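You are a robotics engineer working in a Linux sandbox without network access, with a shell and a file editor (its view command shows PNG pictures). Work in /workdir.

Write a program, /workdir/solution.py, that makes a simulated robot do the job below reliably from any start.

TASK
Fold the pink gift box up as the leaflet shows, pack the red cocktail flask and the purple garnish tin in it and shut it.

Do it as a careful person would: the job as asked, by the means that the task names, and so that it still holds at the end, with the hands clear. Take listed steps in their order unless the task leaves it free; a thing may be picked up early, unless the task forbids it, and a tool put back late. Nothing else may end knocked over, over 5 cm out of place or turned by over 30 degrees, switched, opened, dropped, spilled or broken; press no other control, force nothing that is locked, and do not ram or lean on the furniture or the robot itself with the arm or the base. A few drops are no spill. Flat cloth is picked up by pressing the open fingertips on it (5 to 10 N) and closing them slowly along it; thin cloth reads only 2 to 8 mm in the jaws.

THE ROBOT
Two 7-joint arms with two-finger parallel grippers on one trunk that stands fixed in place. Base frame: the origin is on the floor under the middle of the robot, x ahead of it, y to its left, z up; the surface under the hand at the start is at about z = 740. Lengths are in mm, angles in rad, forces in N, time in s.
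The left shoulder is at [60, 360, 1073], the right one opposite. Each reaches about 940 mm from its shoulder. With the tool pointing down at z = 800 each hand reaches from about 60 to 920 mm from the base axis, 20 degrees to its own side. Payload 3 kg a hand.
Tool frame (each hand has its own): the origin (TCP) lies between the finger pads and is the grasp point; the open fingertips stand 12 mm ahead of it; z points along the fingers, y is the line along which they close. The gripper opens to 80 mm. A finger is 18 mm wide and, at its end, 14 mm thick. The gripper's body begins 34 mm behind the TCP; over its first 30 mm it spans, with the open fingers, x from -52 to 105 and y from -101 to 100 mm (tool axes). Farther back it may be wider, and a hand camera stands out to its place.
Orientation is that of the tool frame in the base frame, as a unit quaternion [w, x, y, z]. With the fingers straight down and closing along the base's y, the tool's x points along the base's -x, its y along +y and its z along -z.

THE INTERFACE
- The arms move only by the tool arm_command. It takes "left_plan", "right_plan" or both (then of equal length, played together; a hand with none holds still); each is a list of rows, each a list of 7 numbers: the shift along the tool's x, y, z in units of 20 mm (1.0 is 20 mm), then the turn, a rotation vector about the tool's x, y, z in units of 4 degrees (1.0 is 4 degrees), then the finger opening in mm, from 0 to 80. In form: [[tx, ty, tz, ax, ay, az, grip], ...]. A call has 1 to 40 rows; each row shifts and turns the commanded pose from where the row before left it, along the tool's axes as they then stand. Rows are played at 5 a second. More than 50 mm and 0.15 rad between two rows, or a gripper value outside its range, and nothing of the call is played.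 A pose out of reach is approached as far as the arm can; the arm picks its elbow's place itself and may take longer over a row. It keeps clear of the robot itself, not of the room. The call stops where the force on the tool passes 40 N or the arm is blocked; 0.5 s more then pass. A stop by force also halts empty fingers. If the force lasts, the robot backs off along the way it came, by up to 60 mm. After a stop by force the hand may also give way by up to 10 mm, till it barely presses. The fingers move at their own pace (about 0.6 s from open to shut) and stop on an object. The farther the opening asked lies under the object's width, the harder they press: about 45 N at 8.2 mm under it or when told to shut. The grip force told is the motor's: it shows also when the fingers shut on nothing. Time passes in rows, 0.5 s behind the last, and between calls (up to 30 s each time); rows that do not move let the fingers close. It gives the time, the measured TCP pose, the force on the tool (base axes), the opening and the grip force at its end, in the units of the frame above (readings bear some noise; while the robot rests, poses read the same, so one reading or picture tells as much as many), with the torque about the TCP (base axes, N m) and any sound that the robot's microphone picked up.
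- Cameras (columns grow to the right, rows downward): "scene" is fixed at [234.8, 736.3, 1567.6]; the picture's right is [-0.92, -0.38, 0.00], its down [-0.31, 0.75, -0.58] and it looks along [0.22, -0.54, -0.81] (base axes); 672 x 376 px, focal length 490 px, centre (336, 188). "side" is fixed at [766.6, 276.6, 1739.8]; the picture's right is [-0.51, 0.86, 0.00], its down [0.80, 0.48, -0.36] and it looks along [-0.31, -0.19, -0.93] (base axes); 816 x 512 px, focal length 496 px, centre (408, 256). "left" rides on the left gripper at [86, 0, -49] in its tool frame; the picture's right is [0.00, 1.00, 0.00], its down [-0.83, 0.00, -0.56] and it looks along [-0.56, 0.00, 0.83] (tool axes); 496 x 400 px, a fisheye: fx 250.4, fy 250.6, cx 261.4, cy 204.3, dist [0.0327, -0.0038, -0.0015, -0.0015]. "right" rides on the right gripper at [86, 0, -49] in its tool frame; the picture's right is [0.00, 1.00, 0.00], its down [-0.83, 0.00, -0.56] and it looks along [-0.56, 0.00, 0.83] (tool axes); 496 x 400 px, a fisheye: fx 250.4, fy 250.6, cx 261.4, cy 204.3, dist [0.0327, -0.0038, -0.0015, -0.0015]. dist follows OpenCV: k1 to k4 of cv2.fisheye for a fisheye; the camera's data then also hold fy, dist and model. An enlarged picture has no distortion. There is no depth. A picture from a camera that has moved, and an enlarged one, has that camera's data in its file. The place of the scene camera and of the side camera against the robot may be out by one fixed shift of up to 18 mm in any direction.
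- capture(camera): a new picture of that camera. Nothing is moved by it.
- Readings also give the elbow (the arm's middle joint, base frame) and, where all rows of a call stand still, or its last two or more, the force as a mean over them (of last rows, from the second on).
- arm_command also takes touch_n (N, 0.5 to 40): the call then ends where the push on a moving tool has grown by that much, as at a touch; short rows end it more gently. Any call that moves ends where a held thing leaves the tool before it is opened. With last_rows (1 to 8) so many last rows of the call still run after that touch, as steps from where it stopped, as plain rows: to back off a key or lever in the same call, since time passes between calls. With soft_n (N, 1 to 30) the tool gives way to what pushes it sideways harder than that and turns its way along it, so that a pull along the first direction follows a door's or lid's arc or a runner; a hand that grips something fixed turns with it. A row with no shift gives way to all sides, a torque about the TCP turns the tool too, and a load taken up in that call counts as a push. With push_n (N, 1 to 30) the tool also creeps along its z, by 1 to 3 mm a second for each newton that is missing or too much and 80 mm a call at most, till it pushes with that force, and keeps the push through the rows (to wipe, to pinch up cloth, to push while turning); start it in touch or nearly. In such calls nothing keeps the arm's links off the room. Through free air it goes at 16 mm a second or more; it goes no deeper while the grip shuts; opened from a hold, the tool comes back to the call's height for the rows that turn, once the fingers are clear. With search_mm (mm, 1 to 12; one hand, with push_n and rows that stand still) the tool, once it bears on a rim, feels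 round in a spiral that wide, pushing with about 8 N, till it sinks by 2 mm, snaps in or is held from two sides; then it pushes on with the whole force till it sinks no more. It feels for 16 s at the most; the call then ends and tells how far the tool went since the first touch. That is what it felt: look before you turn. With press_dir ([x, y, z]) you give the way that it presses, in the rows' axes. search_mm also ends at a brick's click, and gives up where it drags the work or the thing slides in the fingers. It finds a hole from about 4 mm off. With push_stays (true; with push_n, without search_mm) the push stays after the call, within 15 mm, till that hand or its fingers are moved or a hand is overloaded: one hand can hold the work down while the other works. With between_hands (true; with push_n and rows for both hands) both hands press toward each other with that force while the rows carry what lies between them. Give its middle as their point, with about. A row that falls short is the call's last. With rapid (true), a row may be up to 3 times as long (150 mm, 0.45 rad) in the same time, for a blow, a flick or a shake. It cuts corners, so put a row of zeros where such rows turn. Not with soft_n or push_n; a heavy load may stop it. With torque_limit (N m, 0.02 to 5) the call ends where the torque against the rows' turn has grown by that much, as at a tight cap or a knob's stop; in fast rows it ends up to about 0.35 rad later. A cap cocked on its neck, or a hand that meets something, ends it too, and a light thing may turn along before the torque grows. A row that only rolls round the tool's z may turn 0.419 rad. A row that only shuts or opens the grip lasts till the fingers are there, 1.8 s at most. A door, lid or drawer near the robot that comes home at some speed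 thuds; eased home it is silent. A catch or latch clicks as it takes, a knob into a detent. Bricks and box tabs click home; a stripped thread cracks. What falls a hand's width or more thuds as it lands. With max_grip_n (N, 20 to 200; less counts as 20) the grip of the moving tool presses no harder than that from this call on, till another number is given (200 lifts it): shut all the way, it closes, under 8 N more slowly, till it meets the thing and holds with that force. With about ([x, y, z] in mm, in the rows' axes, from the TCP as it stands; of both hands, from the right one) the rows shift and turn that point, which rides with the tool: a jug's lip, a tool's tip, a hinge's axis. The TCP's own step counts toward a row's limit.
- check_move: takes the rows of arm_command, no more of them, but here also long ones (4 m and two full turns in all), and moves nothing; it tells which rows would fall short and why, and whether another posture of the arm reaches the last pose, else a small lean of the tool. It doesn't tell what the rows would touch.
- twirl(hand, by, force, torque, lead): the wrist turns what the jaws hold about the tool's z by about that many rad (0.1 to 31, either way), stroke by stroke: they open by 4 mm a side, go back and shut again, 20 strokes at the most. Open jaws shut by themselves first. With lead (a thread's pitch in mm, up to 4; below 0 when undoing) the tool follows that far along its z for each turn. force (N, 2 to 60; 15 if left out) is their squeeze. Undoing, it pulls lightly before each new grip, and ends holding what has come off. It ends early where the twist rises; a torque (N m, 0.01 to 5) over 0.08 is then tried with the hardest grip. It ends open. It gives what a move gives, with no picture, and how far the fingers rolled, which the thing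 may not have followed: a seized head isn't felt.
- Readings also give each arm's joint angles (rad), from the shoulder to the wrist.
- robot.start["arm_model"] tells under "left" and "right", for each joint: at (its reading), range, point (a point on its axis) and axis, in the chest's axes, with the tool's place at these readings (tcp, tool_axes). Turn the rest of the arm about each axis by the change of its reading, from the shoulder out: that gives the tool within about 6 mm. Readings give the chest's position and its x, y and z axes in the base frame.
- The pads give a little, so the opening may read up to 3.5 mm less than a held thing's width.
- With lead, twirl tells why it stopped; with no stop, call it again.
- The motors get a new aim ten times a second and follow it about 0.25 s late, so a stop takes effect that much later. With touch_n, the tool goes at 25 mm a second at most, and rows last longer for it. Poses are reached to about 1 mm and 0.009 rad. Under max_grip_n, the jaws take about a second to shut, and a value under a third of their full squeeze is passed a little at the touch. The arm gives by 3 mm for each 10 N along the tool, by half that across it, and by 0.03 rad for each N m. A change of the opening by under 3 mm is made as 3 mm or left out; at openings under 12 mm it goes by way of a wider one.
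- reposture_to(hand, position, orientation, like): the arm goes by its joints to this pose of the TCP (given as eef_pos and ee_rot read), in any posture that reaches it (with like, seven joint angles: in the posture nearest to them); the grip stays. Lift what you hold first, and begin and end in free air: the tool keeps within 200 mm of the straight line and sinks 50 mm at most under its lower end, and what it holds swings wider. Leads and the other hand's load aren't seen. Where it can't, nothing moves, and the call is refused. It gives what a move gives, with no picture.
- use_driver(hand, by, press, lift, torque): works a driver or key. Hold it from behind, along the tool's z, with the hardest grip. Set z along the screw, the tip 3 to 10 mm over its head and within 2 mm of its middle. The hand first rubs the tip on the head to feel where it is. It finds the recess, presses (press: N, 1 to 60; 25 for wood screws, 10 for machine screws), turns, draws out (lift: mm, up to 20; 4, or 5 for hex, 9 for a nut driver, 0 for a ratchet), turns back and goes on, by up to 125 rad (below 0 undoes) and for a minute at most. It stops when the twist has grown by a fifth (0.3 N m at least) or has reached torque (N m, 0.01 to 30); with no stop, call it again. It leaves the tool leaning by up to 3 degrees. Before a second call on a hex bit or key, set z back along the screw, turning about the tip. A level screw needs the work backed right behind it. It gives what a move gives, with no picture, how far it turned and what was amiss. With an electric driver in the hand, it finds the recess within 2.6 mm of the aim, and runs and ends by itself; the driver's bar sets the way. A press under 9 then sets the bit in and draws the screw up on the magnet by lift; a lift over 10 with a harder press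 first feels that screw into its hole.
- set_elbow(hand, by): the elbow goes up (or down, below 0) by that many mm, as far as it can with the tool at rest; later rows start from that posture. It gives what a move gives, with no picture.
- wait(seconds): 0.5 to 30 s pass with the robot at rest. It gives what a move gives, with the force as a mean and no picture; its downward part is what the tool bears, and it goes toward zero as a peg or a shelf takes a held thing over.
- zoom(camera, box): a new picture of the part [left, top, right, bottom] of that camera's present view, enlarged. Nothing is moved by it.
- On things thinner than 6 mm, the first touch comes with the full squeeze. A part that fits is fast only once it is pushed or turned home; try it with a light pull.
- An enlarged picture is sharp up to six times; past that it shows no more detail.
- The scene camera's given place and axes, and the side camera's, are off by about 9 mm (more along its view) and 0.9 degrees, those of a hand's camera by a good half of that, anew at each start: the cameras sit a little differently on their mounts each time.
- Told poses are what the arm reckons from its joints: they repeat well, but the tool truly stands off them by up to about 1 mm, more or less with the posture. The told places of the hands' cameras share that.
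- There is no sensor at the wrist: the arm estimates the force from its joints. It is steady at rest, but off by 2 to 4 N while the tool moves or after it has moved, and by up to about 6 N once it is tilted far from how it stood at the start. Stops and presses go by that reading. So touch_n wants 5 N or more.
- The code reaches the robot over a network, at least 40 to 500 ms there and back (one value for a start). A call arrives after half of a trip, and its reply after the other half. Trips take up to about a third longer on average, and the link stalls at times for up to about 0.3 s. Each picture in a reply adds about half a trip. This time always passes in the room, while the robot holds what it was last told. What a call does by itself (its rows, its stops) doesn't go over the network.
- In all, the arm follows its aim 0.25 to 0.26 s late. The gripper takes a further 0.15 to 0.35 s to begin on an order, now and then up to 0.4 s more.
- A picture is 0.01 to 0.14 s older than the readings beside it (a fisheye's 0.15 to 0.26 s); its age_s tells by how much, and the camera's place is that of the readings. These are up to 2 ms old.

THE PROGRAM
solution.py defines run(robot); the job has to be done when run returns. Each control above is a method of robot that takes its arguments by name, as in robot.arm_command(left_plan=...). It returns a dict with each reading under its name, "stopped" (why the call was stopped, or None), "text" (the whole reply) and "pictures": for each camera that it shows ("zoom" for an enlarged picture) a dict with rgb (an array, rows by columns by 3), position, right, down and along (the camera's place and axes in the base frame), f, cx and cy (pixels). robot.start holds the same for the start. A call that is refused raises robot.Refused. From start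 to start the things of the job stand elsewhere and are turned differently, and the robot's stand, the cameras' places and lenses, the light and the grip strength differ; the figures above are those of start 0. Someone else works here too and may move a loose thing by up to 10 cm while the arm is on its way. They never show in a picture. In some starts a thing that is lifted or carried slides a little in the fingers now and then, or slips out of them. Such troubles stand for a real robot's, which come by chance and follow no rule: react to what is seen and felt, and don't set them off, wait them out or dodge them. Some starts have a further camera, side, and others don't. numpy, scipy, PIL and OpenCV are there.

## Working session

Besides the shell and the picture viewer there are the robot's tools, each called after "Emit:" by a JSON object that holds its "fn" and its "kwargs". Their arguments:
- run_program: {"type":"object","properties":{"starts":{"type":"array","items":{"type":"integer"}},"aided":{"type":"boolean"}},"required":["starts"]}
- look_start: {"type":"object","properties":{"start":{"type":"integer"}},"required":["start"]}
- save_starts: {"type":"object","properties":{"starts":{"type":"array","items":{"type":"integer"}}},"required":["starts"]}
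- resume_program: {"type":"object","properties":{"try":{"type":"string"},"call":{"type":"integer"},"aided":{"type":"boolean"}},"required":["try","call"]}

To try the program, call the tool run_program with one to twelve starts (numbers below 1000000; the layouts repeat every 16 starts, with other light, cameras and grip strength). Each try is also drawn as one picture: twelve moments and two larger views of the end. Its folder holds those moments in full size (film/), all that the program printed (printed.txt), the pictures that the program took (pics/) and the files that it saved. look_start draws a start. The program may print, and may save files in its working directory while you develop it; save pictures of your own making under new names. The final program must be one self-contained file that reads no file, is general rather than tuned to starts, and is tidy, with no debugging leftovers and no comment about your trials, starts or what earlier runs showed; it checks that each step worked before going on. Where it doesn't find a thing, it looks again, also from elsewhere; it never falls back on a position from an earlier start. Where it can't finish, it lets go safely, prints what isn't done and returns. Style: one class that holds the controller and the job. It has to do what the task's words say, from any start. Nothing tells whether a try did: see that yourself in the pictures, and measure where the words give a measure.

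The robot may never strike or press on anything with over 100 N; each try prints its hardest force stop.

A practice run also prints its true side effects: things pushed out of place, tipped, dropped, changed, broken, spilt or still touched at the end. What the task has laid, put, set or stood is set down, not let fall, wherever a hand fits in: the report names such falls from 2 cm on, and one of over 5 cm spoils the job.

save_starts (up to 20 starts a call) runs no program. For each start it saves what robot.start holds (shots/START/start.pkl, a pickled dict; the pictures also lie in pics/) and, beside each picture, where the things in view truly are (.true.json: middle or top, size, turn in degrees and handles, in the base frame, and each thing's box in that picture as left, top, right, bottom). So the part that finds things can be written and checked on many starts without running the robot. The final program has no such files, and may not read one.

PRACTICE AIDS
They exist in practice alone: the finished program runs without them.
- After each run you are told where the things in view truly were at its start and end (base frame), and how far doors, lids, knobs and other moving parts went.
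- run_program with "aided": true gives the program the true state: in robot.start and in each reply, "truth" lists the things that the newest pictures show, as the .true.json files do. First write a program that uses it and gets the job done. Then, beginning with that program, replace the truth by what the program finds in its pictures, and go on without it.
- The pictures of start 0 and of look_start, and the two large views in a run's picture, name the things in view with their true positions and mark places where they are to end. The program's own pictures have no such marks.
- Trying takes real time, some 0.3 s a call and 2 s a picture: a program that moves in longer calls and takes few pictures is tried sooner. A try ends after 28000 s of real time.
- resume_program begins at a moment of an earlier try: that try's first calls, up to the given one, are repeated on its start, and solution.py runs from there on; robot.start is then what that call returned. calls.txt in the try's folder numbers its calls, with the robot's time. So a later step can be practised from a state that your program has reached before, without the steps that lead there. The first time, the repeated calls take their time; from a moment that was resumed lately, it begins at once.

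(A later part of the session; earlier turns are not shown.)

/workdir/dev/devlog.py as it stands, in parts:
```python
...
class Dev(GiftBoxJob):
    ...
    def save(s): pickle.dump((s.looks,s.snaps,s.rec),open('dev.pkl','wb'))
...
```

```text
truly, at the start (base frame, mm): pink gift box middle [550.0, 108.0, 741.0], turned -167.0 degrees; red cocktail flask middle [515.0, -356.0, 749.0], turned -43.0 degrees; pink gift box inside top [551.0, 107.0, 743.0], turned -167.0 degrees; purple garnish tin middle [734.0, -229.0, 748.0], turned 35.0 degrees; pink gift box left front ear middle [626.0, 237.0, 741.0], turned to -0.0 degrees (shut 90.0, open 0.0); pink gift box left side middle [651.0, 132.0, 741.0], turned to -0.0 degrees (shut 90.0, open 0.0); leaflet middle [845.0, 341.0, 873.0], turned -90.0 degrees; pink gift box front wall middle [526.0, 214.0, 741.0], turned to -0.0 degrees (shut 90.0, open 0.0); pink gift box wall top middle [519.0, 243.0, 741.0], turned to -0.0 degrees (shut 90.0, open 0.0); pink gift box inner wall middle [512.0, 272.0, 741.0], turned to -0.0 degrees (shut 90.0, open 0.0); pink gift box lid flap middle [621.0, -193.0, 741.0], turned to 0.0 degrees (shut 90.0, open 0.0); pink gift box left back ear middle [675.0, 27.0, 741.0], turned to 0.0 degrees (shut 90.0, open 0.0); pink gift box back wall middle [575.0, 3.0, 741.0], turned to -0.0 degrees (shut 90.0, open 0.0); pink gift box right front ear middle [425.0, 189.0, 741.0], turned to -0.0 degrees (shut 90.0, open 0.0); pink gift box right lid wing middle [510.0, -122.0, 741.0], turned to 0.0 degrees (shut 90.0, open 0.0); pink gift box right side middle [450.0, 85.0, 741.0], turned to -0.0 degrees (shut 90.0, open 0.0)
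truly, at the end (base frame, mm): pink gift box middle [502.0, 178.0, 741.0], turned -178.0 degrees; red cocktail flask middle [500.0, 197.0, 752.0], turned -88.0 degrees; pink gift box inside top [502.0, 177.0, 743.0], turned -178.0 degrees; purple garnish tin middle [501.0, 136.0, 751.0], turned -53.0 degrees; red oak chip tin middle [495.0, 620.0, 763.0], turned -90.0 degrees; blue almond dish middle [600.0, 615.0, 754.0], turned -90.0 degrees; pink gift box wall top middle [499.0, 257.0, 794.0], turned to 91.0 degrees (shut 90.0, open 0.0); oak smoker top middle [492.0, 713.0, 759.0], turned -90.0 degrees; pink gift box front wall middle [499.0, 260.0, 768.0], turned to 89.5 degrees (shut 90.0, open 0.0); pink gift box right front ear middle [452.0, 255.0, 768.0], turned to 89.6 degrees (shut 90.0, open 0.0); small whisky glass middle [600.0, 697.0, 780.0], turned -90.0 degrees; pink gift box inner wall middle [499.0, 253.0, 768.0], turned to 88.3 degrees (shut 90.0, open 0.0); pink gift box lid flap middle [500.0, 248.0, 772.0], turned to 87.3 degrees (shut 90.0, open 0.0); pink gift box left front ear middle [547.0, 258.0, 768.0], turned to 89.6 degrees (shut 90.0, open 0.0); pink gift box right back ear middle [458.0, 98.0, 768.0], turned to 89.5 degrees (shut 90.0, open 0.0); pink gift box back wall middle [505.0, 96.0, 768.0], turned to 87.6 degrees (shut 90.0, open 0.0)
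truly, parts that move: pink gift box left front ear turns from 90 (shut) to 0 (open) degrees: -0 at the start, -0.1 to 138.9 on the way, 89.6 at the end; pink gift box left side turns from 90 (shut) to 0 (open) degrees: -0 at the start, -0 to 133.7 on the way, 89.3 at the end; pink gift box front wall turns from 90 (shut) to 0 (open) degrees: -0 at the start, -1.8 to 90.6 on the way, 89.5 at the end; pink gift box wall top turns from 90 (shut) to 0 (open) degrees: -0 at the start, -0.4 to 98.1 on the way, 91 at the end; pink gift box inner wall turns from 90 (shut) to 0 (open) degrees: -0 at the start, -0.3 to 109.1 on the way, 88.3 at the end; pink gift box lid flap turns from 90 (shut) to 0 (open) degrees: 0 at the start, 0 to 117.3 on the way, 87.3 at the end; pink gift box left back ear turns from 90 (shut) to 0 (open) degrees: 0 at the start, -0.2 to 139.8 on the way, 89.4 at the end; pink gift box back wall turns from 90 (shut) to 0 (open) degrees: -0 at the start, -2.2 to 90.5 on the way, 87.6 at the end
The box is folded, packed and shut.

start 188: the program ran to its end; ended at 1015 s after 588 calls; force stops 1, the hardest at 40 N; side effects: none; picture: runs/089_start188/film.png
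truly, at the start (base frame, mm): pink gift box middle [540.0, 20.0, 741.0], turned -161.0 degrees; red cocktail flask middle [736.0, -340.0, 749.0], turned 154.0 degrees; pink gift box inside top [541.0, 18.0, 743.0], turned -161.0 degrees; purple garnish tin middle [437.0, -267.0, 748.0], turned 166.0 degrees; pink gift box right side middle [443.0, -14.0, 741.0], turned to -0.0 degrees (shut 90.0, open 0.0); pink gift box front wall middle [505.0, 122.0, 741.0], turned to -0.0 degrees (shut 90.0, open 0.0); pink gift box lid flap middle [643.0, -272.0, 741.0], turned to 0.0 degrees (shut 90.0, open 0.0); pink gift box wall top middle [495.0, 150.0, 741.0], turned to -0.0 degrees (shut 90.0, open 0.0); pink gift box right front ear middle [408.0, 87.0, 741.0], turned to -0.0 degrees (shut 90.0, open 0.0); pink gift box left side middle [638.0, 54.0, 741.0], turned to -0.0 degrees (shut 90.0, open 0.0); pink gift box back wall middle [576.0, -82.0, 741.0], turned to -0.0 degrees (shut 90.0, open 0.0); pink gift box right back ear middle [479.0, -115.0, 741.0], turned to 0.0 degrees (shut 90.0, open 0.0); pink gift box inner wall middle [485.0, 178.0, 741.0], turned to -0.0 degrees (shut 90.0, open 0.0); pink gift box left front ear middle [602.0, 156.0, 741.0], turned to -0.0 degrees (shut 90.0, open 0.0); pink gift box right lid wing middle [524.0, -213.0, 741.0], turned to 0.0 degrees (shut 90.0, open 0.0); pink gift box left back ear middle [673.0, -47.0, 741.0], turned to 0.0 degrees (shut 90.0, open 0.0)
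truly, at the end (base frame, mm): pink gift box middle [456.0, 165.0, 741.0], turned 179.0 degrees; red cocktail flask middle [455.0, 187.0, 752.0], turned 89.0 degrees; pink gift box inside top [456.0, 164.0, 743.0], turned 179.0 degrees; purple garnish tin middle [453.0, 127.0, 751.0], turned 75.0 degrees; red oak chip tin middle [445.0, 620.0, 763.0], turned -90.0 degrees; blue almond dish middle [550.0, 615.0, 754.0], turned -90.0 degrees; small whisky glass middle [550.0, 697.0, 780.0], turned -90.0 degrees; pink gift box wall top middle [457.0, 244.0, 795.0], turned to 89.0 degrees (shut 90.0, open 0.0); oak smoker top middle [442.0, 713.0, 759.0], turned -90.0 degrees; pink gift box front wall middle [457.0, 247.0, 768.0], turned to 89.5 degrees (shut 90.0, open 0.0); pink gift box back wall middle [455.0, 83.0, 768.0], turned to 87.6 degrees (shut 90.0, open 0.0); pink gift box lid flap middle [457.0, 235.0, 775.0], turned to 88.0 degrees (shut 90.0, open 0.0); pink gift box right front ear middle [410.0, 244.0, 768.0], turned to 89.6 degrees (shut 90.0, open 0.0); pink gift box inner wall middle [457.0, 240.0, 768.0], turned to 90.2 degrees (shut 90.0, open 0.0); pink gift box right back ear middle [408.0, 87.0, 768.0], turned to 89.5 degrees (shut 90.0, open 0.0); pink gift box left front ear middle [504.0, 243.0, 768.0], turned to 89.6 degrees (shut 90.0, open 0.0)
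truly, parts that move: pink gift box right side turns from 90 (shut) to 0 (open) degrees: -0 at the start, -0 to 126.7 on the way, 89.9 at the end; pink gift box front wall turns from 90 (shut) to 0 (open) degrees: -0 at the start, -1.9 to 90.6 on the way, 89.5 at the end; pink gift box lid flap turns from 90 (shut) to 0 (open) degrees: 0 at the start, 0 to 112.9 on the way, 88 at the end; pink gift box wall top turns from 90 (shut) to 0 (open) degrees: -0 at the start, -0.4 to 98.2 on the way, 89 at the end; pink gift box right front ear turns from 90 (shut) to 0 (open) degrees: -0 at the start, -0 to 137.1 on the way, 89.6 at the end; pink gift box left side turns from 90 (shut) to 0 (open) degrees: -0 at the start, -0 to 132.4 on the way, 89.2 at the end; pink gift box back wall turns from 90 (shut) to 0 (open) degrees: -0 at the start, -2.2 to 90.5 on the way, 87.6 at the end; pink gift box right back ear turns from 90 (shut) to 0 (open) degrees: 0 at the start, 0 to 137.7 on the way, 89.5 at the end
fold in a front ear: stopped in row 10 (left hand): the force on the tool passed its limit at 40 N (the readings are from after the stop); the commanded pose is now the measured one
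The box is folded, packed and shut.

start 189: the program ran to its end; ended at 1103 s after 593 calls; force stops 0; side effects: none; picture: runs/089_start189/film.png
truly, at the start (base frame, mm): pink gift box middle [521.0, 226.0, 741.0], turned 153.0 degrees; red cocktail flask middle [493.0, -211.0, 749.0], turned -21.0 degrees; pink gift box inside top [520.0, 224.0, 743.0], turned 153.0 degrees; purple garnish tin middle [743.0, -183.0, 748.0], turned -46.0 degrees; pink gift box front wall middle [570.0, 323.0, 741.0], turned to -0.0 degrees (shut 90.0, open 0.0); pink gift box wall top middle [583.0, 349.0, 741.0], turned to -0.0 degrees (shut 90.0, open 0.0); pink gift box inner wall middle [596.0, 376.0, 741.0], turned to -0.0 degrees (shut 90.0, open 0.0); pink gift box left front ear middle [661.0, 276.0, 741.0], turned to -0.0 degrees (shut 90.0, open 0.0); leaflet middle [786.0, 434.0, 873.0], turned -86.0 degrees; pink gift box left side middle [614.0, 180.0, 741.0], turned to -0.0 degrees (shut 90.0, open 0.0); pink gift box right front ear middle [477.0, 368.0, 741.0], turned to -0.0 degrees (shut 90.0, open 0.0); pink gift box right side middle [429.0, 272.0, 741.0], turned to -0.0 degrees (shut 90.0, open 0.0); pink gift box back wall middle [473.0, 129.0, 741.0], turned to -0.0 degrees (shut 90.0, open 0.0); pink gift box left lid wing middle [508.0, -8.0, 741.0], turned to 0.0 degrees (shut 90.0, open 0.0); pink gift box left back ear middle [565.0, 83.0, 741.0], turned to 0.0 degrees (shut 90.0, open 0.0); pink gift box lid flap middle [383.0, -51.0, 741.0], turned to 0.0 degrees (shut 90.0, open 0.0)
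truly, at the end (base frame, mm): pink gift box middle [459.0, 172.0, 741.0], turned -178.0 degrees; red cocktail flask middle [456.0, 193.0, 752.0], turned -89.0 degrees; pink gift box inside top [459.0, 171.0, 743.0], turned -178.0 degrees; purple garnish tin middle [461.0, 138.0, 751.0], turned -132.0 degrees; pink gift box wall top middle [456.0, 251.0, 795.0], turned to 90.4 degrees (shut 90.0, open 0.0); red oak chip tin middle [445.0, 720.0, 763.0], turned -90.0 degrees; pink gift box front wall middle [456.0, 254.0, 768.0], turned to 89.5 degrees (shut 90.0, open 0.0); pink gift box lid flap middle [457.0, 242.0, 777.0], turned to 88.5 degrees (shut 90.0, open 0.0); blue almond dish middle [550.0, 715.0, 754.0], turned -90.0 degrees; pink gift box inner wall middle [456.0, 247.0, 768.0], turned to 88.9 degrees (shut 90.0, open 0.0); pink gift box left front ear middle [504.0, 252.0, 768.0], turned to 89.6 degrees (shut 90.0, open 0.0); pink gift box right front ear middle [409.0, 249.0, 768.0], turned to 89.6 degrees (shut 90.0, open 0.0); pink gift box back wall middle [461.0, 90.0, 768.0], turned to 87.5 degrees (shut 90.0, open 0.0); pink gift box right back ear middle [414.0, 92.0, 768.0], turned to 89.5 degrees (shut 90.0, open 0.0); pink gift box left back ear middle [508.0, 95.0, 768.0], turned to 89.4 degrees (shut 90.0, open 0.0); leaflet middle [786.0, 434.0, 873.0], turned -86.0 degrees
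truly, parts that move: pink gift box front wall turns from 90 (shut) to 0 (open) degrees: -0 at the start, -0.8 to 90.5 on the way, 89.5 at the end; pink gift box wall top turns from 90 (shut) to 0 (open) degrees: -0 at the start, -0.1 to 97.9 on the way, 90.4 at the end; pink gift box inner wall turns from 90 (shut) to 0 (open) degrees: -0 at the start, -0 to 106.4 on the way, 88.9 at the end; pink gift box left front ear turns from 90 (shut) to 0 (open) degrees: -0 at the start, -0 to 140.5 on the way, 89.6 at the end; pink gift box left side turns from 90 (shut) to 0 (open) degrees: -0 at the start, -0 to 133 on the way, 89.2 at the end; pink gift box right front ear turns from 90 (shut) to 0 (open) degrees: -0 at the start, -0 to 135.3 on the way, 89.6 at the end; pink gift box right side turns from 90 (shut) to 0 (open) degrees: -0 at the start, -0 to 126.3 on the way, 89.9 at the end; pink gift box back wall turns from 90 (shut) to 0 (open) degrees: -0 at the start, -2.1 to 90.5 on the way, 87.5 at the end
raise the front wall: not done yet
The box is folded, packed and shut.

start 190: the program ran to its end; ended at 1074 s after 540 calls; force stops 0; side effects: none; picture: runs/089_start190/film.png
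truly, at the start (base frame, mm): pink gift box middle [606.0, 106.0, 741.0], turned 161.0 degrees; red cocktail flask middle [597.0, -326.0, 749.0], turned 54.0 degrees; pink gift box inside top [606.0, 105.0, 743.0], turned 161.0 degrees; purple garnish tin middle [832.0, -370.0, 748.0], turned 38.0 degrees; pink gift box right side middle [508.0, 139.0, 741.0], turned to -0.0 degrees (shut 90.0, open 0.0); pink gift box right back ear middle [474.0, 37.0, 741.0], turned to 0.0 degrees (shut 90.0, open 0.0); pink gift box right front ear middle [543.0, 241.0, 741.0], turned to -0.0 degrees (shut 90.0, open 0.0); pink gift box back wall middle [571.0, 4.0, 741.0], turned to -0.0 degrees (shut 90.0, open 0.0); pink gift box front wall middle [641.0, 209.0, 741.0], turned to -0.0 degrees (shut 90.0, open 0.0); pink gift box wall top middle [650.0, 237.0, 741.0], turned to -0.0 degrees (shut 90.0, open 0.0); pink gift box inner wall middle [660.0, 265.0, 741.0], turned to -0.0 degrees (shut 90.0, open 0.0); pink gift box left side middle [704.0, 73.0, 741.0], turned to -0.0 degrees (shut 90.0, open 0.0); pink gift box right lid wing middle [450.0, -68.0, 741.0], turned to 0.0 degrees (shut 90.0, open 0.0); pink gift box left back ear middle [669.0, -29.0, 741.0], turned to 0.0 degrees (shut 90.0, open 0.0); pink gift box lid middle [538.0, -94.0, 741.0], turned to 0.0 degrees (shut 90.0, open 0.0); pink gift box left front ear middle [738.0, 175.0, 741.0], turned to -0.0 degrees (shut 90.0, open 0.0)
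truly, at the end (base frame, mm): pink gift box middle [556.0, 196.0, 741.0], turned -180.0 degrees; red cocktail flask middle [553.0, 217.0, 752.0], turned 89.0 degrees; pink gift box inside top [556.0, 194.0, 743.0], turned -180.0 degrees; purple garnish tin middle [558.0, 156.0, 751.0], turned -52.0 degrees; red oak chip tin middle [545.0, 620.0, 763.0], turned -90.0 degrees; pink gift box wall top middle [555.0, 274.0, 795.0], turned to 89.9 degrees (shut 90.0, open 0.0); pink gift box right front ear middle [508.0, 274.0, 768.0], turned to 89.6 degrees (shut 90.0, open 0.0); blue almond dish middle [650.0, 615.0, 754.0], turned -90.0 degrees; oak smoker top middle [542.0, 713.0, 759.0], turned -90.0 degrees; pink gift box front wall middle [555.0, 278.0, 768.0], turned to 89.5 degrees (shut 90.0, open 0.0); pink gift box lid flap middle [555.0, 266.0, 776.0], turned to 88.4 degrees (shut 90.0, open 0.0); pink gift box inner wall middle [555.0, 271.0, 768.0], turned to 89.3 degrees (shut 90.0, open 0.0); pink gift box left front ear middle [603.0, 275.0, 768.0], turned to 89.6 degrees (shut 90.0, open 0.0); small whisky glass middle [650.0, 697.0, 780.0], turned -90.0 degrees; pink gift box right back ear middle [509.0, 117.0, 768.0], turned to 89.5 degrees (shut 90.0, open 0.0); pink gift box right lid wing middle [485.0, 192.0, 776.0], turned to 92.2 degrees (shut 90.0, open 0.0)
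truly, parts that move: pink gift box right side turns from 90 (shut) to 0 (open) degrees: -0 at the start, -0 to 126.8 on the way, 89.9 at the end; pink gift box right back ear turns from 90 (shut) to 0 (open) degrees: 0 at the start, 0 to 138 on the way, 89.5 at the end; pink gift box right front ear turns from 90 (shut) to 0 (open) degrees: -0 at the start, -0 to 135.9 on the way, 89.6 at the end; pink gift box back wall turns from 90 (shut) to 0 (open) degrees: -0 at the start, -2.2 to 90.5 on the way, 87.5 at the end; pink gift box front wall turns from 90 (shut) to 0 (open) degrees: -0 at the start, -1.2 to 90.5 on the way, 89.5 at the end; pink gift box wall top turns from 90 (shut) to 0 (open) degrees: -0 at the start, -0.1 to 97.8 on the way, 89.9 at the end; pink gift box inner wall turns from 90 (shut) to 0 (open) degrees: -0 at the start, -0.1 to 101.2 on the way, 89.3 at the end; pink gift box left side turns from 90 (shut) to 0 (open) degrees: -0 at the start, -0 to 133.3 on the way, 89.2 at the end
The box is folded, packed and shut.
```

```bash
cd /workdir && python3 - <<'EOF'
from PIL import Image, ImageDraw
S=[176]+list(range(180,191))
W=Image.new('RGB',(4*426,3*240))
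for i,s in enumerate(S):
    im=Image.open(f'runs/089_start{s}/film.png').convert('RGB').crop((960,400,1280,590)).resize((426,240),Image.LANCZOS)
    ImageDraw.Draw(im).text((380,4),str(s),fill='yellow'); W.paste(im,(i%4*426,i//4*240))
W.save('/tmp/ends089.png')
EOF
cmp solution.py keep/solution_089.py && echo same
```

```text
same
```

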